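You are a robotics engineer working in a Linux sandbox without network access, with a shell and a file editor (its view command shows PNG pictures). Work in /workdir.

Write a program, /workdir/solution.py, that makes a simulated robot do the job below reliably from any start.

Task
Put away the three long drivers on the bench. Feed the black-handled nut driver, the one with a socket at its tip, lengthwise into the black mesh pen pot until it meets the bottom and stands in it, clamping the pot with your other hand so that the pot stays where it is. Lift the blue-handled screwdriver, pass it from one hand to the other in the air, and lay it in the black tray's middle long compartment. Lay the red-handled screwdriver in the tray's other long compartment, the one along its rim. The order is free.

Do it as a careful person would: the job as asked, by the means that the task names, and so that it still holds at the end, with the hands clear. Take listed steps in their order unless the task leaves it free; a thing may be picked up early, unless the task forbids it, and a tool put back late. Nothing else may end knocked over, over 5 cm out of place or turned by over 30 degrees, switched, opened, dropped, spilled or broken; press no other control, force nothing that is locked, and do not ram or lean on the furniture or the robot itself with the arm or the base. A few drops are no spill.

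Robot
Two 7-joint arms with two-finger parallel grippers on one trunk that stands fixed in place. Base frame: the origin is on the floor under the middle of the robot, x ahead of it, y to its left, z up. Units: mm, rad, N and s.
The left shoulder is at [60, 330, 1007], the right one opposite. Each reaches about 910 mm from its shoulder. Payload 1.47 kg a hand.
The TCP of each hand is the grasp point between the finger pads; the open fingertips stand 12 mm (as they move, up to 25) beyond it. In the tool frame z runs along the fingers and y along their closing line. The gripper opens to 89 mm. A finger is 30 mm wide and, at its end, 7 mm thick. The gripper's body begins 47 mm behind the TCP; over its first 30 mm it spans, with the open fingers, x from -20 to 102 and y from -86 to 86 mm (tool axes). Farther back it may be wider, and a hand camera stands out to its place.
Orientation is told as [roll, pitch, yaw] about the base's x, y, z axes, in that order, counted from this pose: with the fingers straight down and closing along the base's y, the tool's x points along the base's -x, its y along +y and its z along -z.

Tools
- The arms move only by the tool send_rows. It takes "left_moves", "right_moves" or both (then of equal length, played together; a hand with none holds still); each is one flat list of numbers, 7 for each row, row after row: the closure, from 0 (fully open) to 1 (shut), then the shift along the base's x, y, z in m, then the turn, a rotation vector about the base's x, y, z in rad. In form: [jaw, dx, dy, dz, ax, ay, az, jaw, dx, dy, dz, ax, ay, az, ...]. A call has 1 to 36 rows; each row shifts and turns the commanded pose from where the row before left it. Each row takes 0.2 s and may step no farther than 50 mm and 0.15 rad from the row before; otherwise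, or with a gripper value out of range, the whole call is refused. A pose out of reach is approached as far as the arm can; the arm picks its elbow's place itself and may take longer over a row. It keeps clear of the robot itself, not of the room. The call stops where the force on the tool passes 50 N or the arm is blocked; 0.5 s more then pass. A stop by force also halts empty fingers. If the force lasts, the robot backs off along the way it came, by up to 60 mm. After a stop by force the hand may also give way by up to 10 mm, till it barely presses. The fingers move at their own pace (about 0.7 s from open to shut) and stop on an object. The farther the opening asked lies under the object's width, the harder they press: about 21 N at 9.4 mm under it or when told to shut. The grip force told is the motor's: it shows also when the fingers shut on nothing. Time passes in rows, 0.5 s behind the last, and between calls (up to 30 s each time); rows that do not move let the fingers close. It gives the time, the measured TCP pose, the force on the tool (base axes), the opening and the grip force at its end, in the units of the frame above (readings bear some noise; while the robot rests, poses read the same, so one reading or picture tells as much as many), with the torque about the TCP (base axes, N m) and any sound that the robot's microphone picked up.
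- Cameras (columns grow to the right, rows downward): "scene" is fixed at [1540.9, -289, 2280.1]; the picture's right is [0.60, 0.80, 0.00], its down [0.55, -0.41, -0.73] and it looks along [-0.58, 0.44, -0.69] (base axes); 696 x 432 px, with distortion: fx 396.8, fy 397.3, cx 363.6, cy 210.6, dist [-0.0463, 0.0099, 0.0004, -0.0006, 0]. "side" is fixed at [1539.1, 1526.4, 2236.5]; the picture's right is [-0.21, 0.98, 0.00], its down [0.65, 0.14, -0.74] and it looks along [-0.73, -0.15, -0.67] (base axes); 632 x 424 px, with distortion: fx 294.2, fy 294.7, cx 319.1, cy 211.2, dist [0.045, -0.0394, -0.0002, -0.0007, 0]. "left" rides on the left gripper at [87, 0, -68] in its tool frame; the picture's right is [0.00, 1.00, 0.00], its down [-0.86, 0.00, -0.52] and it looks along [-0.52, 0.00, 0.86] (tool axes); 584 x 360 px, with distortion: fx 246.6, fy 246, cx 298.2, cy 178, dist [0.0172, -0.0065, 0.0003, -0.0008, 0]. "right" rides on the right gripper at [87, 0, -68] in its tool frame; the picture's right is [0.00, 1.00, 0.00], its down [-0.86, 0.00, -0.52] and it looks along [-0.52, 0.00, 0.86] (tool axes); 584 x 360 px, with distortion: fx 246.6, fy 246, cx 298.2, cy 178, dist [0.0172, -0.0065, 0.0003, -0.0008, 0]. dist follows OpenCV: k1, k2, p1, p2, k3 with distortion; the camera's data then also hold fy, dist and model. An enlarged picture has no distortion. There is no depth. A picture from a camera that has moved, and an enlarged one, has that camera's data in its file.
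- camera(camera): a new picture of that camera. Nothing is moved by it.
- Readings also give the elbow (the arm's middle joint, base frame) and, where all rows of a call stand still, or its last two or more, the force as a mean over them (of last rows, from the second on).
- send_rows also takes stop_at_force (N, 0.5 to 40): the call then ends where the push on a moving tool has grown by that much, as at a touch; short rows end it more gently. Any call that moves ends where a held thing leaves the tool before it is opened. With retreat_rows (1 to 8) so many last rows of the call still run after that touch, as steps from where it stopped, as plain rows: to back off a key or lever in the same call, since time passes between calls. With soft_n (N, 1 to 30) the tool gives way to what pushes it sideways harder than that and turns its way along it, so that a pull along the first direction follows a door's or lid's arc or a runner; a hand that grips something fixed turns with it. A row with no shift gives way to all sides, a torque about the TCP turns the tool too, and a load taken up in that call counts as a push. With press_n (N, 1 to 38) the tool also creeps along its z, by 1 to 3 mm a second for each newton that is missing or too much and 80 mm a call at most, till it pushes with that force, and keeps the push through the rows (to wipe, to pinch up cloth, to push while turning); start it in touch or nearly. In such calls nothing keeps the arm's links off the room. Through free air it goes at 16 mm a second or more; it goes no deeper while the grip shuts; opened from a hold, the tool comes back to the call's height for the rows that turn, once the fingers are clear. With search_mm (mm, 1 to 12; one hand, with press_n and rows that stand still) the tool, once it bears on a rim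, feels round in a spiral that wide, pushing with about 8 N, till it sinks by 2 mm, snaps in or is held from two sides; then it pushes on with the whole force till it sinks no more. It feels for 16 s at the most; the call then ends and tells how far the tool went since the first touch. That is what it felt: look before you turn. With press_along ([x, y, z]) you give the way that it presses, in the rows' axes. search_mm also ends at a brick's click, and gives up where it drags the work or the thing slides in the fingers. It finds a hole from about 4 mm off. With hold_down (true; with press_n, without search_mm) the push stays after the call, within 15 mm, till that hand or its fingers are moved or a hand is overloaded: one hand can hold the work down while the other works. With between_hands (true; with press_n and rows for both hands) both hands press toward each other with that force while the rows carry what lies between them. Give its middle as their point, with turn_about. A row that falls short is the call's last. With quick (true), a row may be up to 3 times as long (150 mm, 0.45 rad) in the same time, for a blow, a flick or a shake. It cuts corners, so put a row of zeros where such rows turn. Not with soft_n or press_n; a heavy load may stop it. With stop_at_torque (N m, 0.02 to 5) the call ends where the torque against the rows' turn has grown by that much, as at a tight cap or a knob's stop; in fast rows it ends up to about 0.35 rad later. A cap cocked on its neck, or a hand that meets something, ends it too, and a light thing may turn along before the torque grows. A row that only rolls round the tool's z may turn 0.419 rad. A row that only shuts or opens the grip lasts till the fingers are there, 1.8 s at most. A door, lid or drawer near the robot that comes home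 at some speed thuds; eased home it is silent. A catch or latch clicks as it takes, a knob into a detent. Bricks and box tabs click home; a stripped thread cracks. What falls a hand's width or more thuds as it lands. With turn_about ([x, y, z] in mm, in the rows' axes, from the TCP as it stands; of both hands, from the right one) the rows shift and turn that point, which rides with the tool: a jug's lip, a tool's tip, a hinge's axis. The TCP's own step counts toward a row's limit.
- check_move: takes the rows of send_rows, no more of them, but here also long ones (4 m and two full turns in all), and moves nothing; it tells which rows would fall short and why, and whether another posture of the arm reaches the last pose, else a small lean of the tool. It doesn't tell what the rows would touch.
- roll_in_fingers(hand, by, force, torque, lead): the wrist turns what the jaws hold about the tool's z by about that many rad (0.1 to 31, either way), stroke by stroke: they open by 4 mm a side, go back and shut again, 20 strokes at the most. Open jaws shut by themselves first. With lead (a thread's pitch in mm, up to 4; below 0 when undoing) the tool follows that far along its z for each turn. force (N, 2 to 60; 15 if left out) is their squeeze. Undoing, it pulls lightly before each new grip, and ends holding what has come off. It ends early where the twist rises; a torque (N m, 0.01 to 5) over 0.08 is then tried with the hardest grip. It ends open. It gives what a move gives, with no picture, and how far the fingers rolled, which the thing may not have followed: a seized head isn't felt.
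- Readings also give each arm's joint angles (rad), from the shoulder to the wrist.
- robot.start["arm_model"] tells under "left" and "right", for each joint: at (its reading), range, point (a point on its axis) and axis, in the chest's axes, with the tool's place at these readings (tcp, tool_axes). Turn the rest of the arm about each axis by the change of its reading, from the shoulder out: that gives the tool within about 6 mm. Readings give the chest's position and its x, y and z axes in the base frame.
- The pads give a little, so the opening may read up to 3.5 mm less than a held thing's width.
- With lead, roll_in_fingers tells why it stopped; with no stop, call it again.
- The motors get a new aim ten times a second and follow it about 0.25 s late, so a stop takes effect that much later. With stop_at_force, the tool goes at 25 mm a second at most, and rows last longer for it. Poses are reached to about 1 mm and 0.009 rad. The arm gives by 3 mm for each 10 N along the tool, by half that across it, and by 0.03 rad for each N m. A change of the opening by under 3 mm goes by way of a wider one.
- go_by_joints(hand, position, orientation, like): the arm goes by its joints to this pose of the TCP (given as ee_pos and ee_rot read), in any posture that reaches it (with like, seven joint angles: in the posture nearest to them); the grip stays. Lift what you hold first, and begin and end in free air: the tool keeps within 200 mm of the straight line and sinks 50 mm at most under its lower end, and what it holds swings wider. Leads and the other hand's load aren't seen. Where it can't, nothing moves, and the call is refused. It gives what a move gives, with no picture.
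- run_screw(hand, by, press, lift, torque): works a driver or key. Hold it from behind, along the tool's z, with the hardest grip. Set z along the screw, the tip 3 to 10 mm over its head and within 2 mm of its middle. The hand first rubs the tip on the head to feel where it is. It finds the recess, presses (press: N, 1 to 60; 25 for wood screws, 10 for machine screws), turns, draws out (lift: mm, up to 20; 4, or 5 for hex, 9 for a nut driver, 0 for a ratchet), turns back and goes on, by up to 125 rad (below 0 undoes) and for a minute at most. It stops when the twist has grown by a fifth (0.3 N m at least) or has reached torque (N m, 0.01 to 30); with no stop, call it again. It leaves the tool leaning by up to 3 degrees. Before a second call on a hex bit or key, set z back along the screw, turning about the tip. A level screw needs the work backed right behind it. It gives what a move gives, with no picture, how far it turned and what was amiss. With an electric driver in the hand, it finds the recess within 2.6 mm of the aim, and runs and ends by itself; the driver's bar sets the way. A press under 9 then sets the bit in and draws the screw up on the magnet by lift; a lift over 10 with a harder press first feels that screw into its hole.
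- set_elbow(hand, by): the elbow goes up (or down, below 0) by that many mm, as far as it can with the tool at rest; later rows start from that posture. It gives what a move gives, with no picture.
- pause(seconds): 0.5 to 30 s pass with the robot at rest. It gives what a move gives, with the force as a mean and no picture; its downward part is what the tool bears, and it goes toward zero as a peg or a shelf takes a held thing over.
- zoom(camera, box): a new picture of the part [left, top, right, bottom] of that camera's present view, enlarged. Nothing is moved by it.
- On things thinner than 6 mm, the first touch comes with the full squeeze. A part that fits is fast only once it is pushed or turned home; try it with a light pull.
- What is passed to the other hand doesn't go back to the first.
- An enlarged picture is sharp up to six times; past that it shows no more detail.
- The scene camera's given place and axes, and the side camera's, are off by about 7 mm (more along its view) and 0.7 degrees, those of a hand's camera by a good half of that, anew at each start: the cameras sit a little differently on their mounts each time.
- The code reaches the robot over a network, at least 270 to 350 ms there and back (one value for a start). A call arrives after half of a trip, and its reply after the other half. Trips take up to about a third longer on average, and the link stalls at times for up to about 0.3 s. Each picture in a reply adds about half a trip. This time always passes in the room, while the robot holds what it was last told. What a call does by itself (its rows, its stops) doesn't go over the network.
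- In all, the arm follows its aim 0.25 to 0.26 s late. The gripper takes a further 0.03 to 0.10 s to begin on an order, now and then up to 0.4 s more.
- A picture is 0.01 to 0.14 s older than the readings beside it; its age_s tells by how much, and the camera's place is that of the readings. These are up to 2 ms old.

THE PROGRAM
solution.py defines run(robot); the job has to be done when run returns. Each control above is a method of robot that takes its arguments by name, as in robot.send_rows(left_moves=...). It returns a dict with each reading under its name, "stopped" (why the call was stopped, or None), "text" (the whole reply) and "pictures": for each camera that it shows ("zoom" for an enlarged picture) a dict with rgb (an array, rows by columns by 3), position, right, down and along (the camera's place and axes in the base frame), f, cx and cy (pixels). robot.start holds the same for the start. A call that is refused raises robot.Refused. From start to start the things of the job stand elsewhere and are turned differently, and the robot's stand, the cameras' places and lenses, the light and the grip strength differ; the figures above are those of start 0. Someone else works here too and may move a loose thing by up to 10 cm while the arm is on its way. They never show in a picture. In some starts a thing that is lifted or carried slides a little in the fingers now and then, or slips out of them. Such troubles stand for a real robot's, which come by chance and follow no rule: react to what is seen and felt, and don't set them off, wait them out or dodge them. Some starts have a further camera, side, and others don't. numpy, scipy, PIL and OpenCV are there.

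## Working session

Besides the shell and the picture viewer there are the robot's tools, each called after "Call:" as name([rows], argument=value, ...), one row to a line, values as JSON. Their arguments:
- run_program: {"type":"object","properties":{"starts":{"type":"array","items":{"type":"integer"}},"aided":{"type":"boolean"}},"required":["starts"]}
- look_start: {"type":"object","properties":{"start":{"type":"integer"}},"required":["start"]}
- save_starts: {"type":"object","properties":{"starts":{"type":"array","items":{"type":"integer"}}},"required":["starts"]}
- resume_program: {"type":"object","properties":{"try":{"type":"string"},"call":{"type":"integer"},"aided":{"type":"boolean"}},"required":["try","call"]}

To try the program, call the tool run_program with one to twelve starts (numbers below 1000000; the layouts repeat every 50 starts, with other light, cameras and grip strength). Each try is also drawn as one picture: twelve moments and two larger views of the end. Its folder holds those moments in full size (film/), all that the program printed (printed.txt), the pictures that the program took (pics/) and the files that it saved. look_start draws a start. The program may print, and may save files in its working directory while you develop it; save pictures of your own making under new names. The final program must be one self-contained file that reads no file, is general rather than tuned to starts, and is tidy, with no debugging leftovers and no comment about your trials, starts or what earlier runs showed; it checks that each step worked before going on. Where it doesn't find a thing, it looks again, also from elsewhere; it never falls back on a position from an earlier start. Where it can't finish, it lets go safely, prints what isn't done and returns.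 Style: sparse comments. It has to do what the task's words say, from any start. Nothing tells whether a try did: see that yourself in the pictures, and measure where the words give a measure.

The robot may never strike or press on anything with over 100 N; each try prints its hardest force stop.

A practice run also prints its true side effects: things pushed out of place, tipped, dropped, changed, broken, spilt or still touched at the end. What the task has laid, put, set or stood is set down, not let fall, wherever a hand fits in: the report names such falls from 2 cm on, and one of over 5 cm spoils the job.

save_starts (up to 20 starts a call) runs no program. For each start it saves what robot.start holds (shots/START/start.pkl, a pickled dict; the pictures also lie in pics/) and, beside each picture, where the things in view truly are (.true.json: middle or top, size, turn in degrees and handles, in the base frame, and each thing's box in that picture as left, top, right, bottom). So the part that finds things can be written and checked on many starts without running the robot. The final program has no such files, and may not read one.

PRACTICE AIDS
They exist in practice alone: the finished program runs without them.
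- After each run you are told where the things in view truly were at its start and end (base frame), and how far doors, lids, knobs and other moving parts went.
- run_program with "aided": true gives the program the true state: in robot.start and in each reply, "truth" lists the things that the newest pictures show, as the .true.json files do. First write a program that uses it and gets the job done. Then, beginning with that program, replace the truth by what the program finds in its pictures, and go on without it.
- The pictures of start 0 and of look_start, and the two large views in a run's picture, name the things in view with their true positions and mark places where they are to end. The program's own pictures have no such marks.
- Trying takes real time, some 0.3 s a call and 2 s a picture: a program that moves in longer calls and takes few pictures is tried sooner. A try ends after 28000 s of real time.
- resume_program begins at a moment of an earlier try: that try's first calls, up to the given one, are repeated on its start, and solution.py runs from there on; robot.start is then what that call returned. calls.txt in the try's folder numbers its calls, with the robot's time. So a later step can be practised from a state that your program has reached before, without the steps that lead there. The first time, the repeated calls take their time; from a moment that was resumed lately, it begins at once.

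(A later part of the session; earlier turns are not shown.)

```bash
cd /workdir; cat > tab.py <<'E'
import json,pickle,glob,os
for s in range(50):
    if not os.path.exists(f'shots/{s}'): continue
    th={}
    goals=[]
    for f in glob.glob(f'shots/{s}/pics/*.true.json'):
        for t in json.load(open(f))['things']:
            if 'top' in t:
                if t not in goals: goals.append(t)
            else: th[t['name']]=t
    d=pickle.load(open(f'shots/{s}/start.pkl','rb'))
    o=f'{s:2d} '
    for n in ['pen pot','nut driver','flat screwdriver','cross screwdriver','tool tray']:
        t=th.get(n)
        o+=f"{n[:3]} {t['centre'][0]:.0f},{t['centre'][1]:.0f},{t['centre'][2]:.0f} y{t['yaw']:.0f} | " if t else f'{n} -- | '
    print(o, [k for k in th if k not in ['pen pot','nut driver','flat screwdriver','cross screwdriver','tool tray']], list(d['pictures']))
    print('      ',d['left_ee_pos'],d['left_ee_rot'],d['right_ee_pos'],d['right_ee_rot'],d['chest position'],[th[n]['size'] for n in ['pen pot','nut driver','flat screwdriver','cross screwdriver','tool tray']] if s<6 else '',[g['top'] for g in goals])
E
python3 tab.py
```

```text
 0 pen 610,-15,799 y78 | nut 633,333,765 y-93 | fla 550,220,765 y90 | cro 470,179,765 y-87 | too 550,-320,767 y0 |  ['instrument stand'] ['scene', 'right', 'left', 'side']
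       [375.6, 111.3, 1119.1] [0.0, 0.0, 0.0] [340.6, -193.4, 1110.7] [0.0, 0.0, 0.0] [-0.1, -0.0, 1007.0] [[80.0, 80.0, 98.0], [229.0, 34.0, 30.0], [214.0, 34.0, 31.0], [204.0, 34.0, 31.0], [300.0, 240.0, 35.0]] [[550.0, -316.0, 754.0], [550.0, -243.0, 754.0]]
 1 pen 443,-91,799 y-69 | nut 530,220,765 y90 | fla 391,326,765 y-38 | cro 336,-55,765 y93 | too 450,-320,767 y0 |  ['instrument stand', 'bolt', 'wide capacitor', 'tall capacitor', 'block battery', 'worn eraser', 'spare rectifier board', 'slim capacitor'] ['scene', 'right', 'left', 'side']
       [380.4, 93.2, 1108.1] [0.0, 0.0, 0.0] [393.0, -244.3, 1064.6] [0.0, 0.0, 0.0] [0.2, -0.1, 1006.9] [[80.0, 80.0, 98.0], [229.0, 34.0, 30.0], [214.0, 34.0, 31.0], [204.0, 34.0, 31.0], [300.0, 240.0, 35.0]] [[450.0, -316.0, 754.0], [450.0, -243.0, 754.0]]
 2 pen 555,-4,799 y170 | nut 563,199,765 y-91 | fla 547,448,765 y109 | cro 480,100,765 y90 | too 550,-320,767 y0 |  ['instrument stand', 'bolt'] ['scene', 'right', 'left', 'side']
       [371.5, 123.9, 1152.4] [0.0, 0.0, 0.0] [404.7, -224.6, 1095.2] [0.0, 0.0, 0.0] [0.1, 0.0, 1006.8] [[80.0, 80.0, 98.0], [229.0, 34.0, 30.0], [214.0, 34.0, 31.0], [204.0, 34.0, 31.0], [300.0, 240.0, 35.0]] [[550.0, -316.0, 754.0], [550.0, -243.0, 754.0]]
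 3 pen 528,-32,799 y29 | nut 580,220,765 y90 | fla 401,423,765 y-81 | cro 400,-69,765 y-106 | too 500,-320,767 y0 |  ['instrument stand', 'bolt', 'wide capacitor', 'tall capacitor', 'worn eraser', 'spare rectifier board'] ['scene', 'right', 'left', 'side']
       [374.9, 113.4, 1134.6] [0.0, 0.0, 0.0] [431.4, -255.8, 1088.3] [0.0, 0.0, 0.0] [0.0, -0.1, 1007.2] [[80.0, 80.0, 98.0], [229.0, 34.0, 30.0], [214.0, 34.0, 31.0], [204.0, 34.0, 31.0], [300.0, 240.0, 35.0]] [[500.0, -316.0, 754.0], [500.0, -243.0, 754.0]]
 4 pen 521,-28,799 y71 | nut 580,220,765 y90 | fla 445,360,765 y-155 | cro 398,99,765 y81 | too 500,-320,767 y0 |  ['instrument stand', 'bolt', 'wide capacitor', 'tall capacitor', 'block battery', 'worn eraser', 'spare rectifier board'] ['scene', 'right', 'left', 'side']
       [372.0, 122.3, 1080.3] [0.0, 0.0, 0.0] [422.2, -274.1, 1072.7] [0.0, 0.0, 0.0] [0.0, 0.0, 1007.0] [[80.0, 80.0, 98.0], [229.0, 34.0, 30.0], [214.0, 34.0, 31.0], [204.0, 34.0, 31.0], [300.0, 240.0, 35.0]] [[500.0, -316.0, 754.0], [500.0, -243.0, 754.0]]
 5 pen 559,-18,799 y6 | nut 580,220,765 y90 | fla 500,220,765 y90 | cro 402,18,765 y-75 | too 500,-320,767 y0 |  ['instrument stand', 'block battery', 'red test prod', '10 ohm cement resistor', 'black test prod', 'insulating tape', 'bolt', 'green multimeter dial', 'aa battery'] ['scene', 'right', 'left', 'side']
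       [437.9, 150.2, 1064.2] [0.0, 0.0, 0.0] [380.6, -262.5, 1102.1] [0.0, 0.0, 0.0] [0.0, -0.0, 1006.9] [[80.0, 80.0, 98.0], [229.0, 34.0, 30.0], [214.0, 34.0, 31.0], [204.0, 34.0, 31.0], [300.0, 240.0, 35.0]] [[500.0, -316.0, 754.0], [500.0, -243.0, 754.0]]
 6 pen 554,-153,799 y93 | nut 569,91,765 y-95 | fla 441,304,765 y-103 | cro 448,-4,765 y-55 | too 500,-370,767 y0 |  ['instrument stand', 'block battery'] ['scene', 'right', 'left', 'side']
       [389.4, 40.6, 1092.0] [0.0, 0.0, 0.0] [327.4, -215.1, 1136.4] [0.0, 0.0, 0.0] [-0.1, 0.1, 1007.1]  [[500.0, -366.0, 754.0], [500.0, -293.0, 754.0]]
 7 pen 506,-73,799 y-155 | nut 567,297,765 y103 | fla 485,110,765 y-89 | cro 389,71,765 y82 | too 500,-320,767 y0 |  ['instrument stand', 'bolt', 'tall capacitor', 'wide capacitor', '10 ohm cement resistor', 'worn eraser', 'slim capacitor'] ['scene', 'right', 'left', 'side']
       [375.6, 110.8, 1165.2] [0.0, 0.0, 0.0] [412.5, -210.1, 1060.4] [0.0, 0.0, 0.0] [0.1, -0.1, 1007.0]  [[500.0, -316.0, 754.0], [500.0, -243.0, 754.0]]
 8 pen 562,64,799 y80 | nut 580,270,765 y90 | fla 488,506,765 y-78 | cro 436,6,765 y69 | too 500,-270,767 y0 |  ['instrument stand', 'block battery', 'red test prod'] ['scene', 'right', 'left', 'side']
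       [411.9, 211.0, 1087.4] [0.0, -0.002, 0.0] [367.3, -136.3, 1105.4] [0.0, 0.0, 0.0] [-0.1, 0.1, 1007.0]  [[500.0, -266.0, 754.0], [500.0, -193.0, 754.0]]
 9 pen 512,48,799 y-7 | nut 472,318,765 y3 | fla 450,475,765 y-170 | cro 406,121,765 y105 | too 500,-270,767 y0 |  ['instrument stand'] ['scene', 'right', 'left', 'side']
       [404.6, 224.5, 1134.7] [0.0, -0.002, 0.0] [358.7, -157.3, 1136.3] [0.0, 0.0, 0.0] [-0.0, 0.1, 1007.1]  [[500.0, -266.0, 754.0], [500.0, -193.0, 754.0]]
10 pen 528,16,799 y-104 | nut 578,289,765 y-78 | fla 416,327,765 y-65 | cro 431,61,765 y-99 | tool tray -- |  ['instrument stand', 'block battery'] ['scene', 'right', 'left', 'side']
       [379.5, 96.1, 1112.7] [0.0, 0.0, 0.0] [355.9, -163.3, 1167.0] [0.0, 0.0, 0.0] [-0.0, -0.2, 1007.1]  [[500.0, -316.0, 754.0], [500.0, -243.0, 754.0]]
11 pen 479,29,799 y65 | nut 530,220,765 y90 | fla 335,342,765 y92 | cro 392,0,765 y91 | too 450,-320,767 y0 |  ['instrument stand', 'bolt', 'wide capacitor', 'tall capacitor', 'worn eraser', 'slim capacitor', 'spare rectifier board', '10 ohm cement resistor'] ['scene', 'right', 'left', 'side']
       [379.1, 98.2, 1141.0] [0.0, 0.0, 0.0] [397.2, -237.4, 1067.6] [0.0, 0.0, 0.0] [0.1, -0.1, 1007.1]  [[450.0, -316.0, 754.0], [450.0, -243.0, 754.0]]
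12 pen 512,-90,799 y10 | nut 580,170,765 y90 | fla 465,385,765 y-152 | cro 409,114,765 y88 | too 500,-370,767 y0 |  ['instrument stand', 'block battery', 'red test prod', '10 ohm cement resistor'] ['scene', 'right', 'left', 'side']
       [386.8, 61.1, 1067.7] [0.0, 0.0, 0.0] [361.3, -289.1, 1131.4] [0.0, 0.0, 0.0] [0.0, -0.1, 1007.0]  [[500.0, -366.0, 754.0], [500.0, -293.0, 754.0]]
13 pen 548,-130,799 y70 | nut 594,118,765 y89 | fla 443,226,765 y17 | cro 387,-88,765 y-90 | too 500,-370,767 y0 |  ['instrument stand', 'bolt', 'wide capacitor', 'spare rectifier board', 'worn eraser'] ['scene', 'right', 'left', 'side']
       [319.4, 25.6, 1168.9] [0.0, 0.0, 0.0] [416.6, -404.7, 1060.7] [0.0, 0.0, 0.0] [0.1, -0.1, 1007.0]  [[500.0, -366.0, 754.0], [500.0, -293.0, 754.0]]
14 pen 512,-40,799 y50 | nut 580,270,765 y90 | fla 397,361,765 y80 | cro 397,12,765 y-81 | too 500,-270,767 y0 |  ['instrument stand', 'bolt', 'wide capacitor', 'worn eraser', 'block battery', 'spare rectifier board', 'tall capacitor', '10 ohm cement resistor'] ['scene', 'right', 'left', 'side']
       [375.4, 112.0, 1078.8] [0.0, 0.0, 0.0] [426.0, -245.2, 1067.4] [0.0, 0.0, 0.0] [0.0, -0.0, 1007.1]  [[500.0, -266.0, 754.0], [500.0, -193.0, 754.0]]
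15 pen 546,66,799 y-62 | nut 580,270,765 y90 | fla 498,346,765 y-98 | cro 392,168,765 y-85 | too 500,-270,767 y0 |  ['instrument stand'] ['scene', 'right', 'left', 'side']
       [342.9, 189.3, 1154.6] [0.0, 0.0, 0.0] [366.2, -138.9, 1123.0] [0.0, 0.0, 0.0] [-0.1, -0.1, 1007.0]  [[500.0, -266.0, 754.0], [500.0, -193.0, 754.0]]
16 pen 543,-23,799 y-84 | nut 580,270,765 y90 | fla 493,499,765 y26 | cro 407,61,765 y79 | too 500,-270,767 y0 |  ['instrument stand', 'bolt', 'wide capacitor', 'tall capacitor', 'worn eraser'] ['scene', 'right', 'left', 'side']
       [364.0, 144.4, 1134.8] [0.0, 0.0, 0.0] [411.6, -211.0, 1083.9] [0.0, 0.0, 0.0] [0.0, 0.0, 1007.0]  [[500.0, -266.0, 754.0], [500.0, -193.0, 754.0]]
17 pen 425,-123,799 y79 | nut 580,190,765 y-80 | fla 511,116,765 y90 | cro 408,38,765 y71 | too 500,-370,767 y0 |  ['instrument stand', 'block battery', 'red test prod'] ['scene', 'right', 'left', 'side']
       [380.6, 91.8, 1069.3] [0.0, 0.0, 0.0] [373.0, -274.1, 1116.4] [0.0, 0.0, 0.0] [0.0, 0.1, 1006.8]  [[500.0, -366.0, 754.0], [500.0, -293.0, 754.0]]
18 pen 505,-151,799 y89 | nut 530,170,765 y90 | fla 449,83,765 y-93 | cro 380,50,765 y90 | too 450,-370,767 y0 |  ['instrument stand', 'block battery', '10 ohm cement resistor', 'red test prod', 'insulating tape', 'tall capacitor', '47 ohm cement resistor', 'green multimeter dial', 'bolt'] ['scene', 'right', 'left', 'side']
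       [462.3, 21.4, 1087.8] [0.0, 0.0, 0.0] [318.4, -228.1, 1139.3] [0.0, 0.0, 0.0] [0.0, -0.0, 1007.0]  [[450.0, -366.0, 754.0], [450.0, -293.0, 754.0]]
19 pen 596,-5,799 y-143 | nut 594,215,765 y66 | fla 544,394,765 y-5 | cro 457,134,765 y-78 | too 550,-320,767 y0 |  ['instrument stand', 'block battery', 'bolt', 'tall capacitor', 'red test prod', 'wide capacitor'] ['scene', 'right', 'left', 'side']
       [434.5, 159.1, 1061.8] [0.0, 0.0, 0.0] [414.8, -205.8, 1067.9] [0.0, 0.0, 0.0] [0.2, -0.0, 1006.9]  [[550.0, -316.0, 754.0], [550.0, -243.0, 754.0]]
20 pen 527,-116,799 y78 | nut 580,170,765 y90 | fla 507,379,765 y7 | cro 417,98,765 y-107 | too 500,-370,767 y0 |  ['instrument stand', 'tall capacitor', 'bolt', 'block battery', 'wide capacitor', '10 ohm cement resistor'] ['scene', 'right', 'left', 'side']
       [388.4, 49.5, 1081.9] [0.0, 0.0, 0.0] [404.3, -224.9, 1077.7] [0.0, 0.0, 0.0] [0.1, -0.0, 1007.1]  [[500.0, -366.0, 754.0], [500.0, -293.0, 754.0]]
21 pen 628,-81,799 y70 | nut 630,170,765 y90 | fla 568,272,765 y-88 | cro 504,65,765 y85 | too 550,-370,767 y0 |  ['instrument stand'] ['scene', 'right', 'left', 'side']
       [383.2, 80.3, 1125.6] [0.0, 0.0, 0.0] [376.5, -268.6, 1112.7] [0.002, -0.002, 0.002] [0.0, 0.0, 1007.1]  [[550.0, -366.0, 754.0], [550.0, -293.0, 754.0]]
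22 pen 454,-116,799 y-105 | nut 580,220,765 y90 | fla 511,202,765 y99 | cro 405,182,765 y-110 | too 500,-320,767 y0 |  ['instrument stand', 'block battery', '10 ohm cement resistor', 'red test prod'] ['scene', 'right', 'left', 'side']
       [382.6, 83.8, 1067.4] [0.0, 0.0, 0.0] [354.0, -167.7, 1113.0] [0.0, 0.0, 0.0] [0.0, -0.1, 1006.7]  [[500.0, -316.0, 754.0], [500.0, -243.0, 754.0]]
23 pen 471,-78,799 y132 | nut 630,220,765 y90 | fla 539,324,765 y-69 | cro 488,44,765 y-176 | too 550,-320,767 y0 |  ['instrument stand'] ['scene', 'right', 'left', 'side']
       [382.9, 82.3, 1133.9] [0.0, 0.0, 0.0] [381.1, -262.2, 1095.8] [0.0, 0.0, 0.0] [-0.1, 0.1, 1007.1]  [[550.0, -316.0, 754.0], [550.0, -243.0, 754.0]]
24 pen 491,-140,799 y-62 | nut 597,155,765 y91 | fla 436,344,765 y-145 | cro 385,-57,765 y-94 | too 500,-370,767 y0 |  ['instrument stand', 'bolt', 'wide capacitor', 'tall capacitor', 'worn eraser', 'spare rectifier board'] ['scene', 'right', 'left', 'side']
       [381.7, 87.3, 1137.7] [0.0, 0.0, 0.0] [419.0, -330.9, 1072.4] [0.0, 0.0, 0.0] [-0.1, -0.0, 1007.0]  [[500.0, -366.0, 754.0], [500.0, -293.0, 754.0]]
25 pen 500,-27,799 y-98 | nut 571,269,765 y-78 | fla 473,284,765 y95 | cro 396,75,765 y97 | too 500,-320,767 y0 |  ['instrument stand', 'block battery'] ['scene', 'right', 'left', 'side']
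       [380.3, 93.1, 1077.8] [0.0, 0.0, 0.0] [342.0, -190.3, 1157.6] [0.0, 0.0, 0.0] [-0.0, -0.1, 1006.9]  [[500.0, -316.0, 754.0], [500.0, -243.0, 754.0]]
26 pen 602,-123,799 y-130 | nut 606,66,765 y-77 | fla 545,384,765 y-72 | cro 462,9,765 y-77 | too 550,-370,767 y0 |  ['instrument stand'] ['scene', 'right', 'left', 'side']
       [319.3, 26.6, 1148.6] [-0.002, 0.0, 0.0] [372.8, -274.2, 1134.2] [0.0, 0.0, 0.0] [-0.0, 0.0, 1007.0]  [[550.0, -366.0, 754.0], [550.0, -293.0, 754.0]]
27 pen 605,-156,799 y31 | nut 630,170,765 y90 | fla 545,341,765 y106 | cro 551,19,765 y0 | too 550,-370,767 y0 |  ['instrument stand'] ['scene', 'right', 'left', 'side']
       [384.1, 76.2, 1103.3] [0.0, 0.0, 0.0] [368.1, -280.3, 1135.3] [0.0, 0.0, 0.0] [-0.1, -0.1, 1007.0]  [[550.0, -366.0, 754.0], [550.0, -293.0, 754.0]]
28 pen 522,-66,799 y-177 | nut 630,220,765 y90 | fla 553,265,765 y93 | cro 576,54,765 y174 | too 550,-320,767 y0 |  ['instrument stand'] ['scene', 'right', 'left', 'side']
       [382.3, 85.0, 1106.8] [0.0, 0.0, 0.0] [418.3, -274.0, 1144.8] [0.0, 0.0, 0.0] [-0.1, -0.1, 1007.0]  [[550.0, -316.0, 754.0], [550.0, -243.0, 754.0]]
29 pen 419,-123,799 y-99 | nut 522,194,765 y-79 | fla 450,220,765 y90 | cro 364,237,765 y67 | too 450,-320,767 y0 |  ['instrument stand'] ['scene', 'right', 'left', 'side']
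       [377.5, 104.0, 1159.8] [0.0, 0.0, 0.0] [349.3, -177.0, 1134.1] [0.0, 0.0, 0.0] [0.0, -0.1, 1007.1]  [[450.0, -316.0, 754.0], [450.0, -243.0, 754.0]]
30 pen 476,8,799 y-176 | nut 536,316,765 y-95 | fla 450,220,765 y90 | cro 373,190,765 y-75 | too 450,-320,767 y0 |  ['instrument stand', 'tall capacitor', 'bolt'] ['scene', 'right', 'left', 'side']
       [356.0, 163.1, 1147.4] [0.0, 0.0, 0.0] [369.5, -129.2, 1122.2] [0.0, 0.0, 0.0] [0.0, 0.0, 1007.1]  [[450.0, -316.0, 754.0], [450.0, -243.0, 754.0]]
31 pen 511,-122,799 y22 | nut 530,220,765 y90 | fla 351,281,765 y-105 | cro 380,-44,765 y61 | too 450,-320,767 y0 |  ['instrument stand', 'block battery', 'bolt', 'wide capacitor', '10 ohm cement resistor', 'red test prod', 'tall capacitor', 'worn eraser'] ['scene', 'right', 'left', 'side']
       [383.9, 76.9, 1098.3] [0.0, 0.0, 0.0] [370.6, -277.5, 1097.2] [0.0, 0.0, 0.0] [-0.0, 0.1, 1007.1]  [[450.0, -316.0, 754.0], [450.0, -243.0, 754.0]]
32 pen 504,-104,799 y155 | nut 630,220,765 y90 | fla 550,220,765 y90 | cro 477,228,765 y86 | tool tray -- |  ['instrument stand'] ['scene', 'right', 'left', 'side']
       [379.0, 98.3, 1111.4] [0.0, 0.0, 0.0] [326.4, -216.2, 1138.3] [0.0, 0.0, 0.0] [-0.0, 0.1, 1007.0]  [[550.0, -316.0, 754.0], [550.0, -243.0, 754.0]]
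33 pen 435,-38,799 y-126 | nut 501,174,765 y71 | fla 432,338,765 y169 | cro 380,179,765 y-76 | too 450,-370,767 y0 |  ['instrument stand', 'block battery', 'red test prod'] ['scene', 'right', 'left', 'side']
       [381.5, 88.0, 1103.6] [0.0, 0.0, 0.0] [338.0, -197.9, 1157.9] [0.0, 0.0, 0.0] [-0.1, 0.0, 1007.2]  [[450.0, -366.0, 754.0], [450.0, -293.0, 754.0]]
34 pen 549,-171,799 y-53 | nut 574,148,765 y101 | fla 493,129,765 y-88 | cro 414,87,765 y-75 | too 500,-370,767 y0 |  ['instrument stand', 'bolt', 'tall capacitor'] ['scene', 'right', 'left', 'side']
       [319.4, 25.5, 1168.6] [-0.002, -0.002, 0.0] [394.5, -241.9, 1101.3] [0.0, 0.0, 0.0] [-0.0, -0.1, 1007.0]  [[500.0, -366.0, 754.0], [500.0, -293.0, 754.0]]
35 pen 567,-69,799 y153 | nut 491,170,765 y-53 | fla 470,417,765 y66 | cro 460,-61,765 y102 | too 500,-320,767 y0 |  ['instrument stand'] ['scene', 'right', 'left', 'side']
       [382.4, 85.2, 1155.9] [0.0, 0.0, 0.0] [322.5, -222.2, 1146.1] [0.0, 0.0, 0.0] [0.1, -0.1, 1007.0]  [[500.0, -316.0, 754.0], [500.0, -243.0, 754.0]]
36 pen 442,-53,799 y-154 | nut 530,270,765 y90 | fla 408,377,765 y130 | cro 371,163,765 y119 | too 450,-270,767 y0 |  ['instrument stand', 'bolt', 'wide capacitor', 'block battery', 'tall capacitor', 'worn eraser', 'spare rectifier board', '10 ohm cement resistor'] ['scene', 'right', 'left', 'side']
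       [377.6, 103.8, 1077.7] [0.0, 0.0, 0.0] [441.5, -219.5, 1081.0] [0.0, 0.0, 0.0] [-0.0, 0.2, 1007.0]  [[450.0, -266.0, 754.0], [450.0, -193.0, 754.0]]
37 pen 484,-112,799 y-152 | nut 562,148,765 y-87 | fla 496,335,765 y-167 | cro 421,165,765 y-106 | too 500,-320,767 y0 |  ['instrument stand', 'block battery'] ['scene', 'right', 'left', 'side']
       [375.4, 110.7, 1073.0] [0.0, 0.0, 0.0] [349.8, -176.0, 1137.3] [0.0, 0.0, 0.0] [-0.0, 0.0, 1007.0]  [[500.0, -316.0, 754.0], [500.0, -243.0, 754.0]]
38 pen 519,28,799 y-12 | nut 530,220,765 y90 | fla 378,397,765 y47 | cro 449,-65,765 y9 | too 450,-320,767 y0 |  ['instrument stand', 'tall capacitor', 'bolt'] ['scene', 'right', 'left', 'side']
       [365.5, 140.6, 1160.2] [0.0, 0.0, 0.0] [350.6, -174.6, 1103.5] [0.0, 0.0, 0.0] [0.0, -0.1, 1007.0]  [[450.0, -316.0, 754.0], [450.0, -243.0, 754.0]]
39 pen 536,-71,799 y169 | nut 530,220,765 y90 | fla 350,389,765 y-90 | cro 387,9,765 y-128 | too 450,-320,767 y0 |  ['instrument stand', 'block battery', 'red test prod', '10 ohm cement resistor'] ['scene', 'right', 'left', 'side']
       [379.5, 96.3, 1105.4] [0.0, 0.0, 0.0] [326.9, -215.8, 1151.5] [0.0, 0.0, 0.0] [-0.2, 0.0, 1007.1]  [[450.0, -316.0, 754.0], [450.0, -243.0, 754.0]]
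40 pen 606,59,799 y-92 | nut 630,270,765 y90 | fla 523,383,765 y-117 | cro 499,33,765 y111 | too 550,-270,767 y0 |  ['instrument stand', 'block battery', 'red test prod'] ['scene', 'right', 'left', 'side']
       [429.6, 171.6, 1063.2] [0.0, 0.0, 0.0] [362.1, -149.1, 1101.0] [0.0, 0.0, 0.0] [0.2, 0.1, 1006.9]  [[550.0, -266.0, 754.0], [550.0, -193.0, 754.0]]
41 pen 507,-131,799 y-148 | nut 457,173,765 y-98 | fla 395,402,765 y33 | cro 380,100,765 y90 | too 450,-320,767 y0 |  ['instrument stand', 'bolt', 'wide capacitor', 'block battery', 'worn eraser', 'spare rectifier board', 'tall capacitor', 'red test prod'] ['scene', 'right', 'left', 'side']
       [485.7, 78.6, 1128.9] [0.0, 0.0, 0.0] [430.1, -316.7, 1061.6] [0.0, 0.0, 0.0] [-0.0, 0.0, 1007.0]  [[450.0, -316.0, 754.0], [450.0, -243.0, 754.0]]
42 pen 536,-18,799 y-73 | nut 580,270,765 y90 | fla 511,358,765 y-97 | cro 421,111,765 y-79 | too 500,-270,767 y0 |  ['instrument stand'] ['scene', 'right', 'left', 'side']
       [354.5, 166.6, 1113.9] [0.0, 0.0, 0.0] [341.9, -191.2, 1128.2] [0.0, 0.0, 0.0] [-0.1, 0.0, 1006.9]  [[500.0, -266.0, 754.0], [500.0, -193.0, 754.0]]
43 pen 426,-116,799 y-35 | nut 580,170,765 y90 | fla 486,367,765 y19 | cro 442,102,765 y128 | tool tray -- |  ['instrument stand', 'block battery'] ['scene', 'right', 'left', 'side']
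       [385.4, 69.1, 1106.6] [0.0, 0.0, 0.0] [312.4, -236.3, 1166.7] [0.0, 0.0, 0.0] [-0.1, 0.0, 1007.0]  [[500.0, -366.0, 754.0], [500.0, -293.0, 754.0]]
44 pen 518,-171,799 y-12 | nut 580,170,765 y90 | fla 432,235,765 y88 | cro 409,-41,765 y-100 | too 500,-370,767 y0 |  ['instrument stand', 'bolt', 'tall capacitor', 'wide capacitor'] ['scene', 'right', 'left', 'side']
       [384.3, 74.6, 1166.3] [0.0, 0.0, 0.0] [370.2, -277.4, 1070.8] [0.0, 0.0, 0.0] [0.1, -0.1, 1006.9]  [[500.0, -366.0, 754.0], [500.0, -293.0, 754.0]]
45 pen 563,-188,799 y88 | nut 585,119,765 y94 | fla 479,115,765 y83 | cro 469,-127,765 y-78 | too 500,-370,767 y0 |  ['instrument stand'] ['scene', 'right', 'left', 'side']
       [385.2, 69.8, 1150.7] [0.0, 0.0, 0.0] [359.3, -291.5, 1112.8] [0.002, -0.002, 0.0] [-0.0, -0.0, 1007.1]  [[500.0, -366.0, 754.0], [500.0, -293.0, 754.0]]
46 pen 466,-38,799 y71 | nut 530,270,765 y90 | fla 394,306,765 y179 | cro 357,171,765 y-114 | too 450,-270,767 y0 |  ['instrument stand', 'block battery', 'red test prod', '10 ohm cement resistor', 'insulating tape', 'tall capacitor', '47 ohm cement resistor', 'green multimeter dial', 'black test prod'] ['scene', 'right', 'left', 'side']
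       [441.9, 137.4, 1059.7] [0.0, 0.0, 0.0] [342.5, -189.6, 1163.9] [0.0, 0.0, 0.0] [-0.0, -0.0, 1007.0]  [[450.0, -266.0, 754.0], [450.0, -193.0, 754.0]]
47 pen 495,-37,799 y-24 | nut 515,237,765 y88 | fla 448,474,765 y-11 | cro 369,-23,765 y114 | too 450,-270,767 y0 |  ['instrument stand', 'block battery', 'red test prod', '10 ohm cement resistor', 'insulating tape', 'tall capacitor', 'green multimeter dial', 'black test prod', '47 ohm cement resistor'] ['scene', 'right', 'left', 'side']
       [431.0, 169.0, 1065.6] [0.0, 0.0, 0.0] [350.2, -175.0, 1151.7] [0.0, 0.0, 0.0] [0.1, -0.0, 1006.8]  [[450.0, -266.0, 754.0], [450.0, -193.0, 754.0]]
48 pen 585,-13,799 y-102 | nut 635,182,765 y92 | fla 640,475,765 y87 | cro 474,323,765 y-94 | too 550,-270,767 y0 |  ['instrument stand'] ['scene', 'right', 'left', 'side']
       [368.8, 131.7, 1094.1] [0.0, 0.0, 0.0] [363.9, -145.1, 1146.1] [0.0, 0.0, 0.0] [-0.2, -0.1, 1007.0]  [[550.0, -266.0, 754.0], [550.0, -193.0, 754.0]]
49 pen 505,-71,799 y-32 | nut 630,170,765 y90 | fla 552,137,765 y-91 | cro 462,113,765 y-85 | tool tray -- |  ['instrument stand'] ['scene', 'right', 'left', 'side']
       [369.1, 130.8, 1111.0] [0.0, 0.0, 0.0] [348.5, -178.7, 1145.1] [0.0, 0.0, 0.0] [-0.3, -0.1, 1007.2]  [[550.0, -366.0, 754.0], [550.0, -293.0, 754.0]]
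```

```bash
cd /workdir; mkdir -p v; cat > mont.py <<'E'
import sys,cv2,numpy as np
def mont(files,out,cols=3,scale=1.0,labels=None):
    ims=[cv2.imread(f) if isinstance(f,str) else f for f in files]
    h=max(i.shape[0] for i in ims);w=max(i.shape[1] for i in ims)
    rows=(len(ims)+cols-1)//cols
    M=np.zeros((rows*h,cols*w,3),np.uint8)
    for k,i in enumerate(ims):
        i=i.copy()
        if labels: cv2.putText(i,str(labels[k]),(4,16),0,0.55,(0,255,255),2)
        M[k//cols*h:k//cols*h+i.shape[0],k%cols*w:k%cols*w+i.shape[1]]=i
    if scale!=1: M=cv2.resize(M,None,fx=scale,fy=scale,interpolation=cv2.INTER_AREA if scale<1 else cv2.INTER_CUBIC)
    cv2.imwrite(out,M)
if __name__=='__main__':
    mont(sys.argv[3:],sys.argv[1],int(sys.argv[2]),labels=[f.split('/')[-1] for f in sys.argv[3:]])
E
python3 -c "
from mont import *
S=[1,2,3,4,6,9,13,23,27,28,38,45]
mont([f'shots/{s}/pics/000_left.png' for s in S],'v/a.png',3,labels=S)
mont([f'shots/{s}/pics/000_scene.png' for s in S[:6]],'v/b.png',2,labels=S)
"
```

```text
(no output)
```

View /workdir/v/a.png

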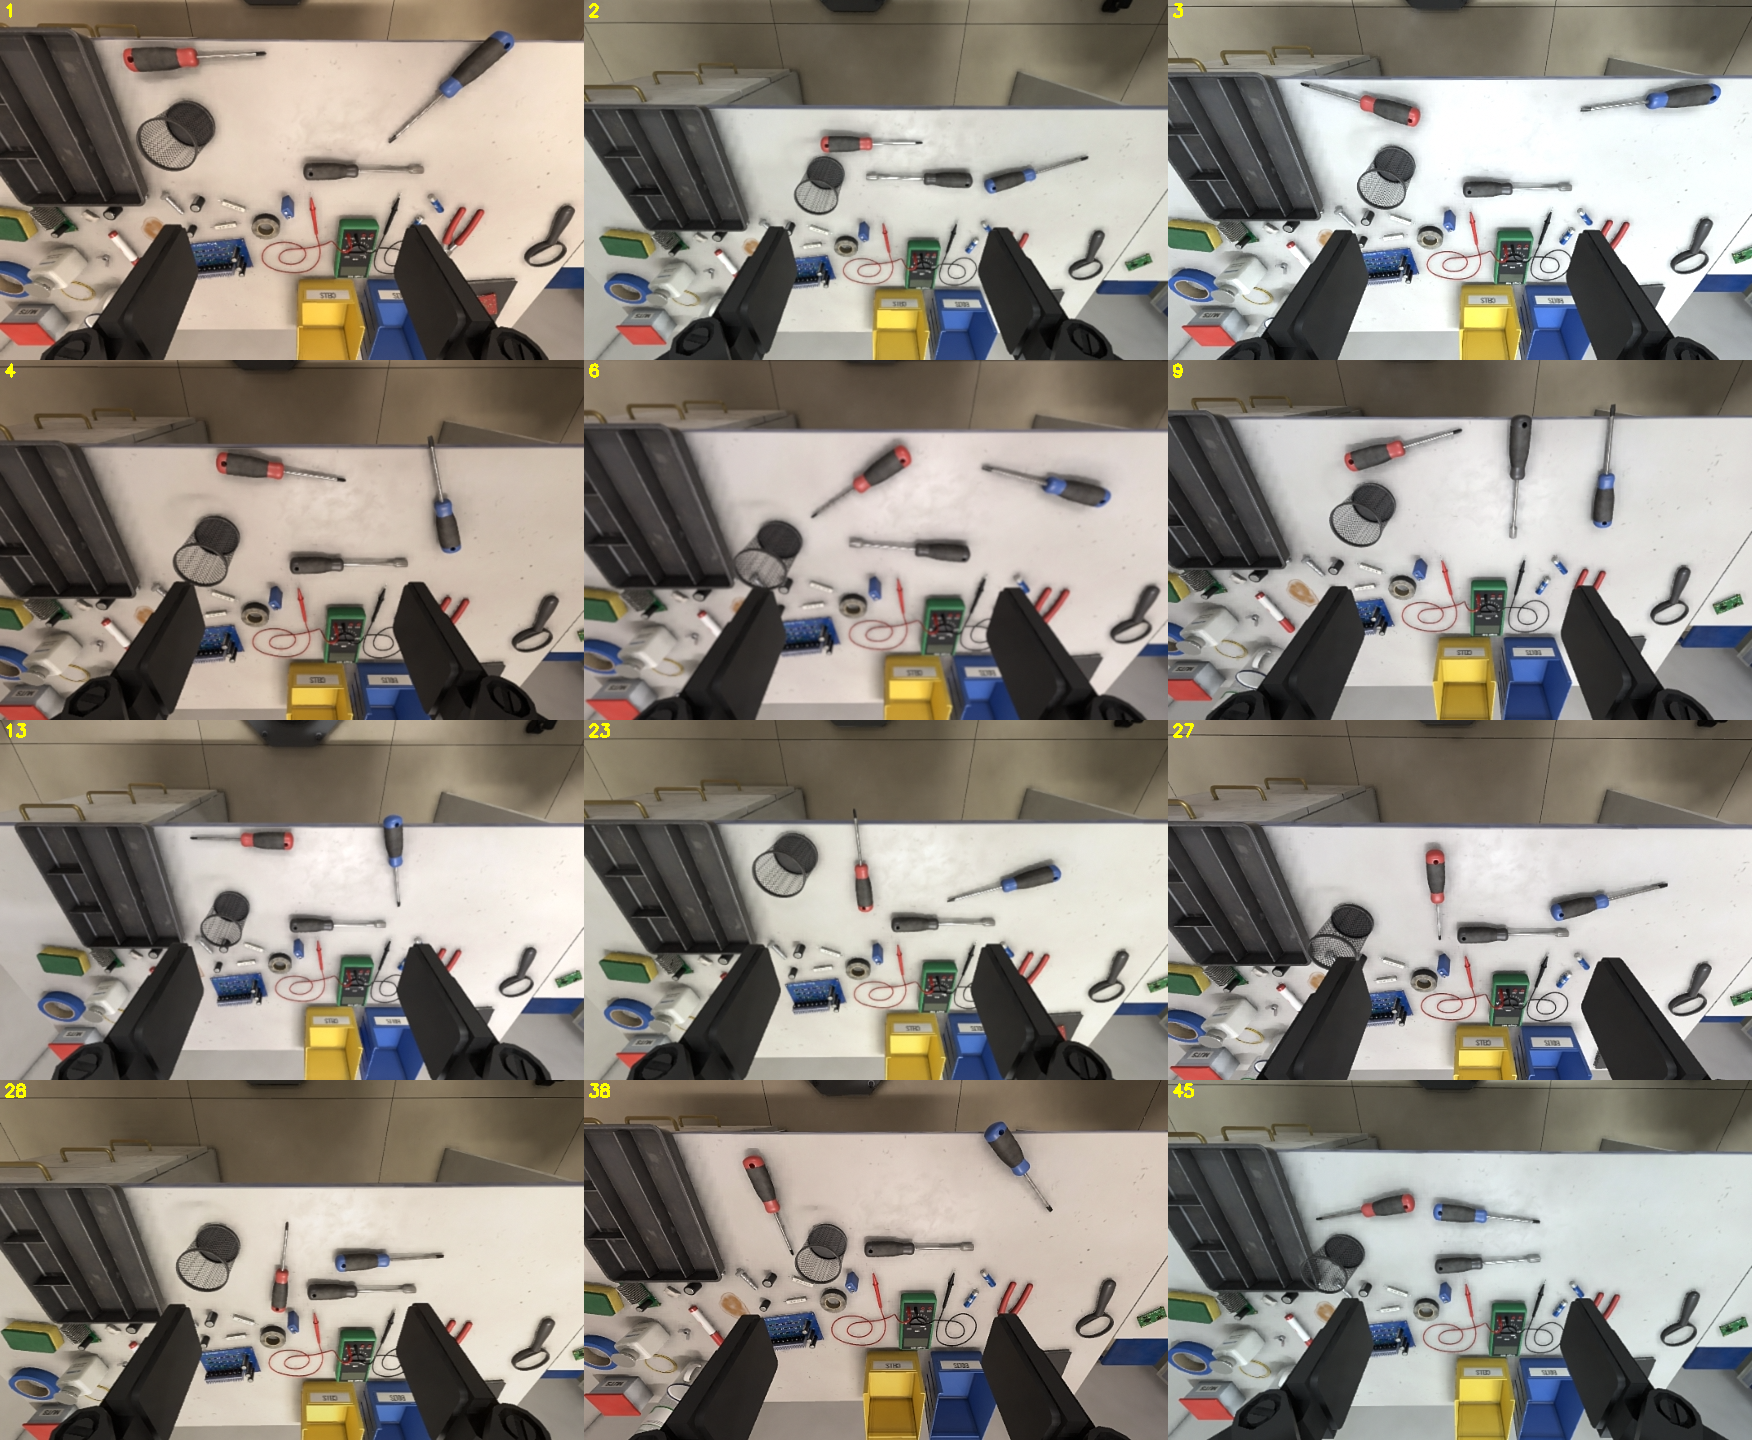

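View /workdir/v/b.png

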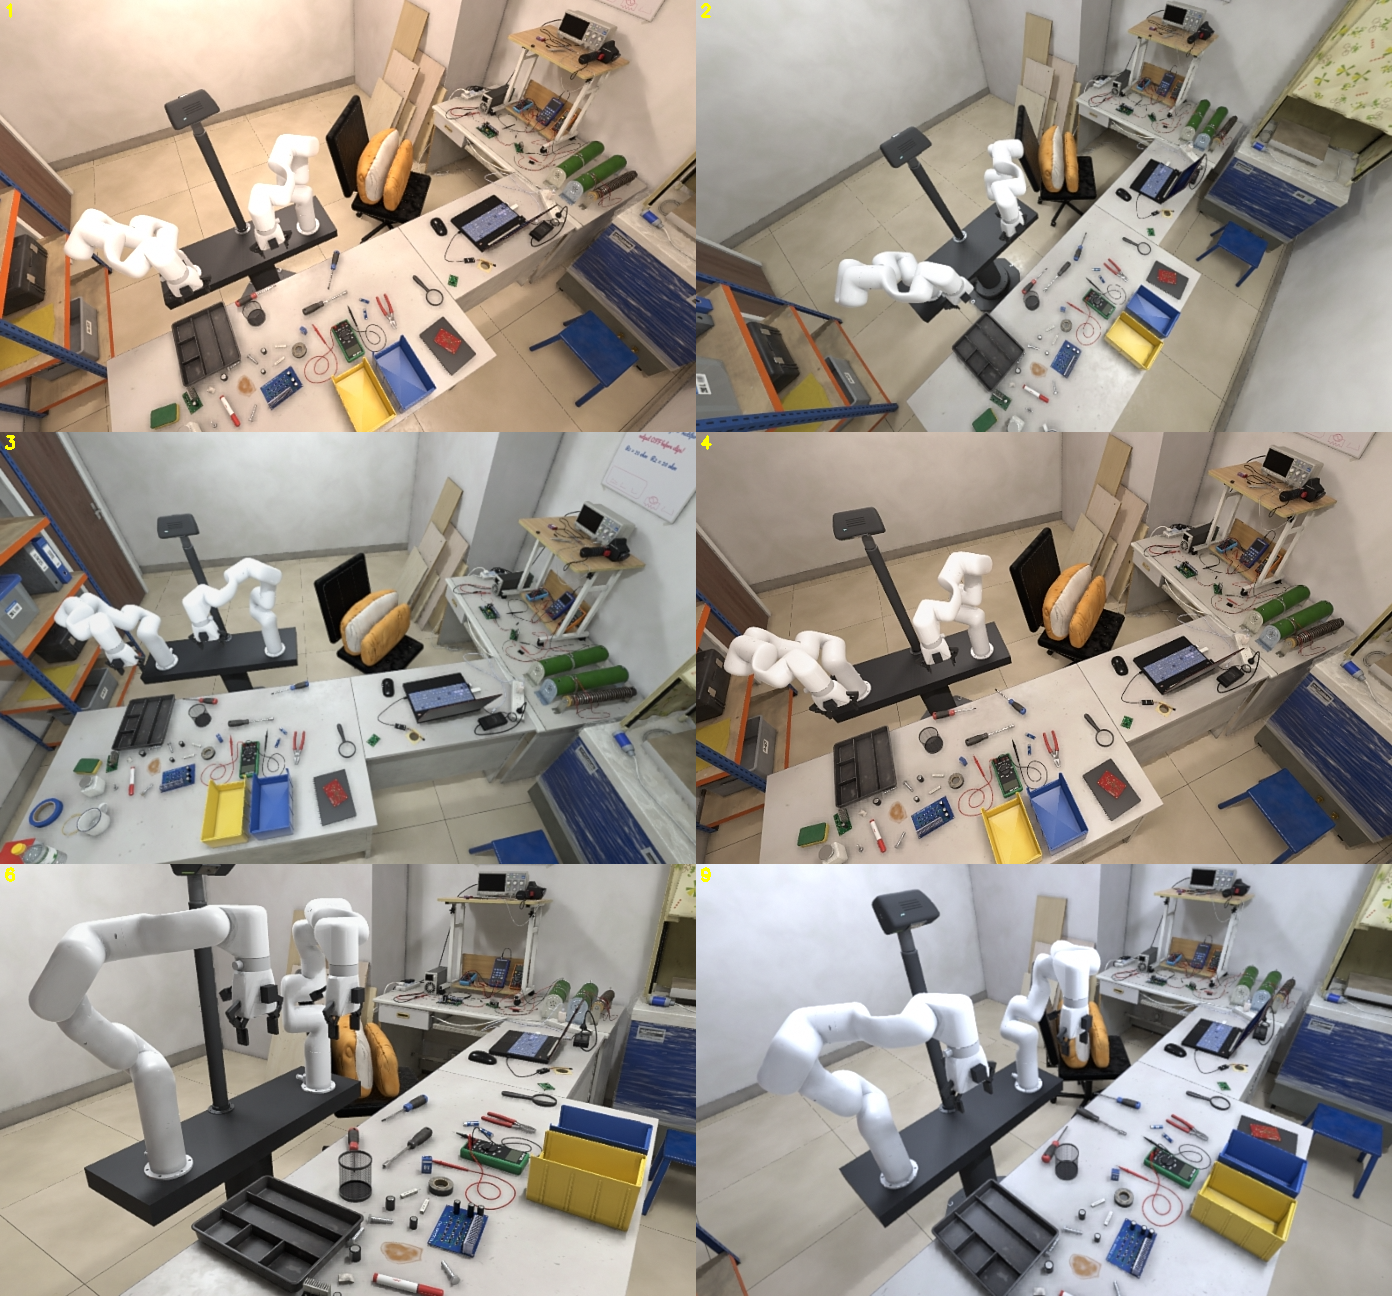

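```bash
cd /workdir; cat > base.py <<'E'
import numpy as np, cv2, pickle, time
from scipy.spatial.transform import Rotation as Rot
R0=np.diag([-1.,1,-1])
def Rm(rpy): return Rot.from_euler('xyz',rpy).as_matrix()@R0
def rpy(R): return Rot.from_matrix(R@R0).as_euler('xyz')
def rot(axis,deg): return Rot.from_rotvec(np.radians(deg)*np.array(axis,float)).as_matrix()
class B:
    def __init__(s,robot):
        s.r=robot; s.st=robot.start; s.jaw={'left':0,'right':0}; s.log=[]
    def pose(s,h): return np.array(s.st[h+'_ee_pos'],float),Rm(s.st[h+'_ee_rot'])
    def rows(s,h,p,R,jaw,n=None,step=40,ast=0.13):
        p0,Ra=s.pose(h); d=np.array(p)-p0; w=Rot.from_matrix(R@Ra.T).as_rotvec()
        n=n or int(max(1,np.ceil(np.linalg.norm(d)/step),np.ceil(np.linalg.norm(w)/ast)))
        return [float(x) for x in [jaw,*(d/n/1000),*(w/n)]]*n
    def go(s,h,p,R=None,jaw=None,n=None,show=False,**k):
        if R is None: R=s.pose(h)[1]
        if jaw is not None: s.jaw[h]=jaw
        t=time.time()
        s.st=s.r.send_rows(**{h+'_moves':s.rows(h,p,R,s.jaw[h],n)},**k)
        if show: print(s.st['text'], list(s.st.keys()), list(s.st.get('pictures',{})))
        print(h,'->',np.round(p,1),'got',s.st[h+'_ee_pos'],s.st[h+'_ee_rot'],'w',s.st[h+'_width'],'gf',s.st[h+'_grip_force'],'F',s.st[h+'_contact_force'],'q',s.st[h+'_joint angles'],s.st['stopped'],'t',s.st['time'],'rt %.1f'%(time.time()-t))
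        return s.st
    def pic(s,c,box=None,tag=''):
        r=s.r.camera(camera=c) if box is None else s.r.zoom(camera=c,box=box)
        s.log.append((tag,c,box,r,{k:v for k,v in s.st.items() if k!='pictures'}))
        return r
    def save(s): pickle.dump(s.log,open('log.pkl','wb'))
def things(st):
    return {t['name']:t for t in st['truth'] if 'centre' in t}
E
cat base.py > solution.py; cat >> solution.py <<'E'
def run(robot):
    b=B(robot)
    print(type(robot.start['truth']), robot.start['truth'])
    print([m for m in dir(robot) if not m.startswith('_')])
    b.go('left',[500,220,950],R0,show=True)
    r=b.pic('left'); print(r['text'],list(r.keys()))
    r=b.pic('left',[200,60,400,183]); print(r['text'],{k:(v if k!='rgb' else v.shape) for k,v in r['pictures']['zoom'].items()})
    b.go('left',[550,220,900],rot([0,1,0],31)@R0)
    b.pic('left')
    b.pic('left',[150,90,450,275])
    b.go('left',[630,330,860],rot([0,1,0],31)@R0)
    b.pic('left')
    b.pic('left',[100,80,500,280])
    b.go('right',[560,-320,980],rot([0,1,0],31)@R0)
    b.pic('right')
    b.pic('right',[120,50,480,310])
    b.go('right',[600,-15,940],R0)
    b.pic('right')
    b.pic('right',[200,60,400,240])
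    print(robot.check_move(right_moves=[0,0.3,0.3,0,0,0,0])['text'])
    print(robot.check_move(right_moves=[0,0.03,0.03,0,0,0,0]))
    b.save()
E
```

```text
(no output)
```

Call:
run_program(starts=[0], aided=true)

```text
start 0: the program ran to its end; ended at 18 s after 17 calls; force stops 0; side effects: none; picture: runs/004_start0/film.png
truly, at the start (base frame, mm): pen pot middle [610.0, -15.0, 799.0], turned 78.0 degrees; nut driver middle [633.0, 333.0, 765.0], turned -93.0 degrees; instrument stand middle [124.0, 2170.0, 1025.0], turned 0.0 degrees; flat screwdriver middle [550.0, 220.0, 765.0], turned 90.0 degrees; tool tray top [550.0, -316.0, 754.0], turned 0.0 degrees; cross screwdriver middle [470.0, 179.0, 765.0], turned -87.0 degrees; tool tray top [550.0, -243.0, 754.0], turned 0.0 degrees; tool tray middle [550.0, -320.0, 767.0], turned 0.0 degrees
truly, at the end (base frame, mm): pen pot middle [610.0, -15.0, 799.0], turned 78.0 degrees; nut driver middle [633.0, 333.0, 765.0], turned -93.0 degrees; instrument stand middle [124.0, 2170.0, 1025.0], turned 0.0 degrees; flat screwdriver middle [550.0, 220.0, 765.0], turned 90.0 degrees; tool tray top [550.0, -316.0, 754.0], turned 0.0 degrees; cross screwdriver middle [470.0, 179.0, 765.0], turned -87.0 degrees; tool tray top [550.0, -243.0, 754.0], turned 0.0 degrees; aa battery middle [711.0, 384.0, 757.0], turned 40.0 degrees; black test prod middle [742.0, 300.0, 756.0], turned -5.0 degrees; aa battery middle [771.0, 356.0, 757.0], turned -20.0 degrees; block battery middle [710.0, 75.0, 774.0], turned 30.0 degrees; 10 ohm cement resistor middle [720.0, -40.0, 755.0], turned 65.0 degrees; pliers middle [810.0, 447.0, 758.0], turned -8.0 degrees; tall capacitor middle [708.0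, -110.0, 765.0], turned -90.0 degrees; green multimeter dial middle [825.0, 228.0, 787.0], turned to -90.0 degrees (shut -90.0, open 90.0); green multimeter middle [841.0, 228.0, 779.0], turned -90.0 degrees
truly, parts that move: green multimeter dial turns from -90 (shut) to 90 (open) degrees: -90 at the start, -90 to -90 on the way, -90 at the end
 0.0 rad; another posture of the arm reaches the last pose)', 'truth': [{'name': 'pen pot', 'centre': [610.0, -15.0, 799.0], 'size': [80.0, 80.0, 98.0], 'yaw': 78.0, 'tilt': 0, 'foot_top_z': [750.0, 848.0]}, {'name': 'nut driver', 'centre': [633.0, 333.0, 765.0], 'size': [229.0, 34.0, 30.0], 'yaw': -93.0, 'tilt': 0, 'foot_top_z': [750.0, 780.0], 'handles': [[637.0, 401.0, 765.0]]}, {'name': 'instrument stand', 'centre': [124.0, 2170.0, 1025.0], 'size': [550.0, 360.0, 550.0], 'yaw': 0.0, 'tilt': 0, 'foot_top_z': [750.0, 1300.0]}, {'name': 'flat screwdriver', 'centre': [550.0, 220.0, 765.0], 'size': [214.0, 34.0, 31.0], 'yaw': 90.0, 'tilt': 0, 'foot_top_z': [750.0, 781.0], 'handles': [[550.0, 160.0, 765.0]]}, {'name': 'tool tray', 'top': [550.0, -316.0, 754.0], 'size': [272.0, 67.0], 'yaw': 0.0}, {'name': 'cross screwdriver', 'centre': [470.0, 179.0, 765.0], 'size': [204.0, 34.0, 31.0], 'yaw': -87.0, 'tilt': 0, 'foot_top_z': [750.0, 781.0], 'handles': [[467.0, 235.0, 765.0]]}, {'name': 'tool tray', 'top': [550.0, -243.0, 754.0], 'size': [272.0, 58.0], 'yaw': 0.0}, {'name': 'aa battery', 'centre': [711.0, 384.0, 757.0], 'size': [50.0, 14.0, 15.0], 'yaw': 40.0, 'tilt': 13, 'foot_top_z': [748.0, 766.0]}, {'name': 'black test prod', 'centre': [742.0, 300.0, 756.0], 'size': [120.0, 13.0, 13.0], 'yaw': -5.0, 'tilt': 2, 'foot_top_z': [747.0, 765.0]}, {'name': 'aa battery', 'centre': [771.0, 356.0, 757.0], 'size': [50.0, 14.0, 15.0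], 'yaw': -20.0, 'tilt': 13, 'foot_top_z': [748.0, 766.0]}, {'name': 'block battery', 'centre': [710.0, 75.0, 774.0], 'size': [26.0, 18.0, 48.0], 'yaw': 30.0, 'tilt': 0, 'foot_top_z': [750.0, 798.0]}, {'name': '10 ohm cement resistor', 'centre': [720.0, -40.0, 755.0], 'size': [72.0, 10.0, 10.0], 'yaw': 65.0, 'tilt': 0, 'foot_top_z': [750.0, 759.0]}, {'name': 'pliers', 'centre': [810.0, 447.0, 758.0], 'size': [173.0, 40.0, 16.0], 'yaw': -8.0, 'tilt': 1, 'foot_top_z': [748.0, 767.0], 'handles': [[771.0, 460.0, 757.0]]}, {'name': 'tall capacitor', 'centre': [708.0, -110.0, 765.0], 'size': [22.0, 22.0, 30.0], 'yaw': -90.0, 'tilt': 0, 'foot_top_z': [750.0, 780.0]}, {'name': 'green multimeter dial', 'centre': [825.0, 228.0, 787.0], 'handles': [[825.0, 228.0, 791.0]], 'moves': 'turns', 'axis': [0.0, 0.0, -1.0], 'pivot': [825.0, 228.0, 783.0], 'now': -90.0, 'shut_open': [-90.0, 90.0]}, {'name': 'green multimeter', 'centre': [841.0, 228.0, 779.0], 'size': [84.0, 172.0, 58.0], 'yaw': -90.0, 'tilt': 0, 'foot_top_z': [750.0, 808.0]}], 'pictures': {}}
```

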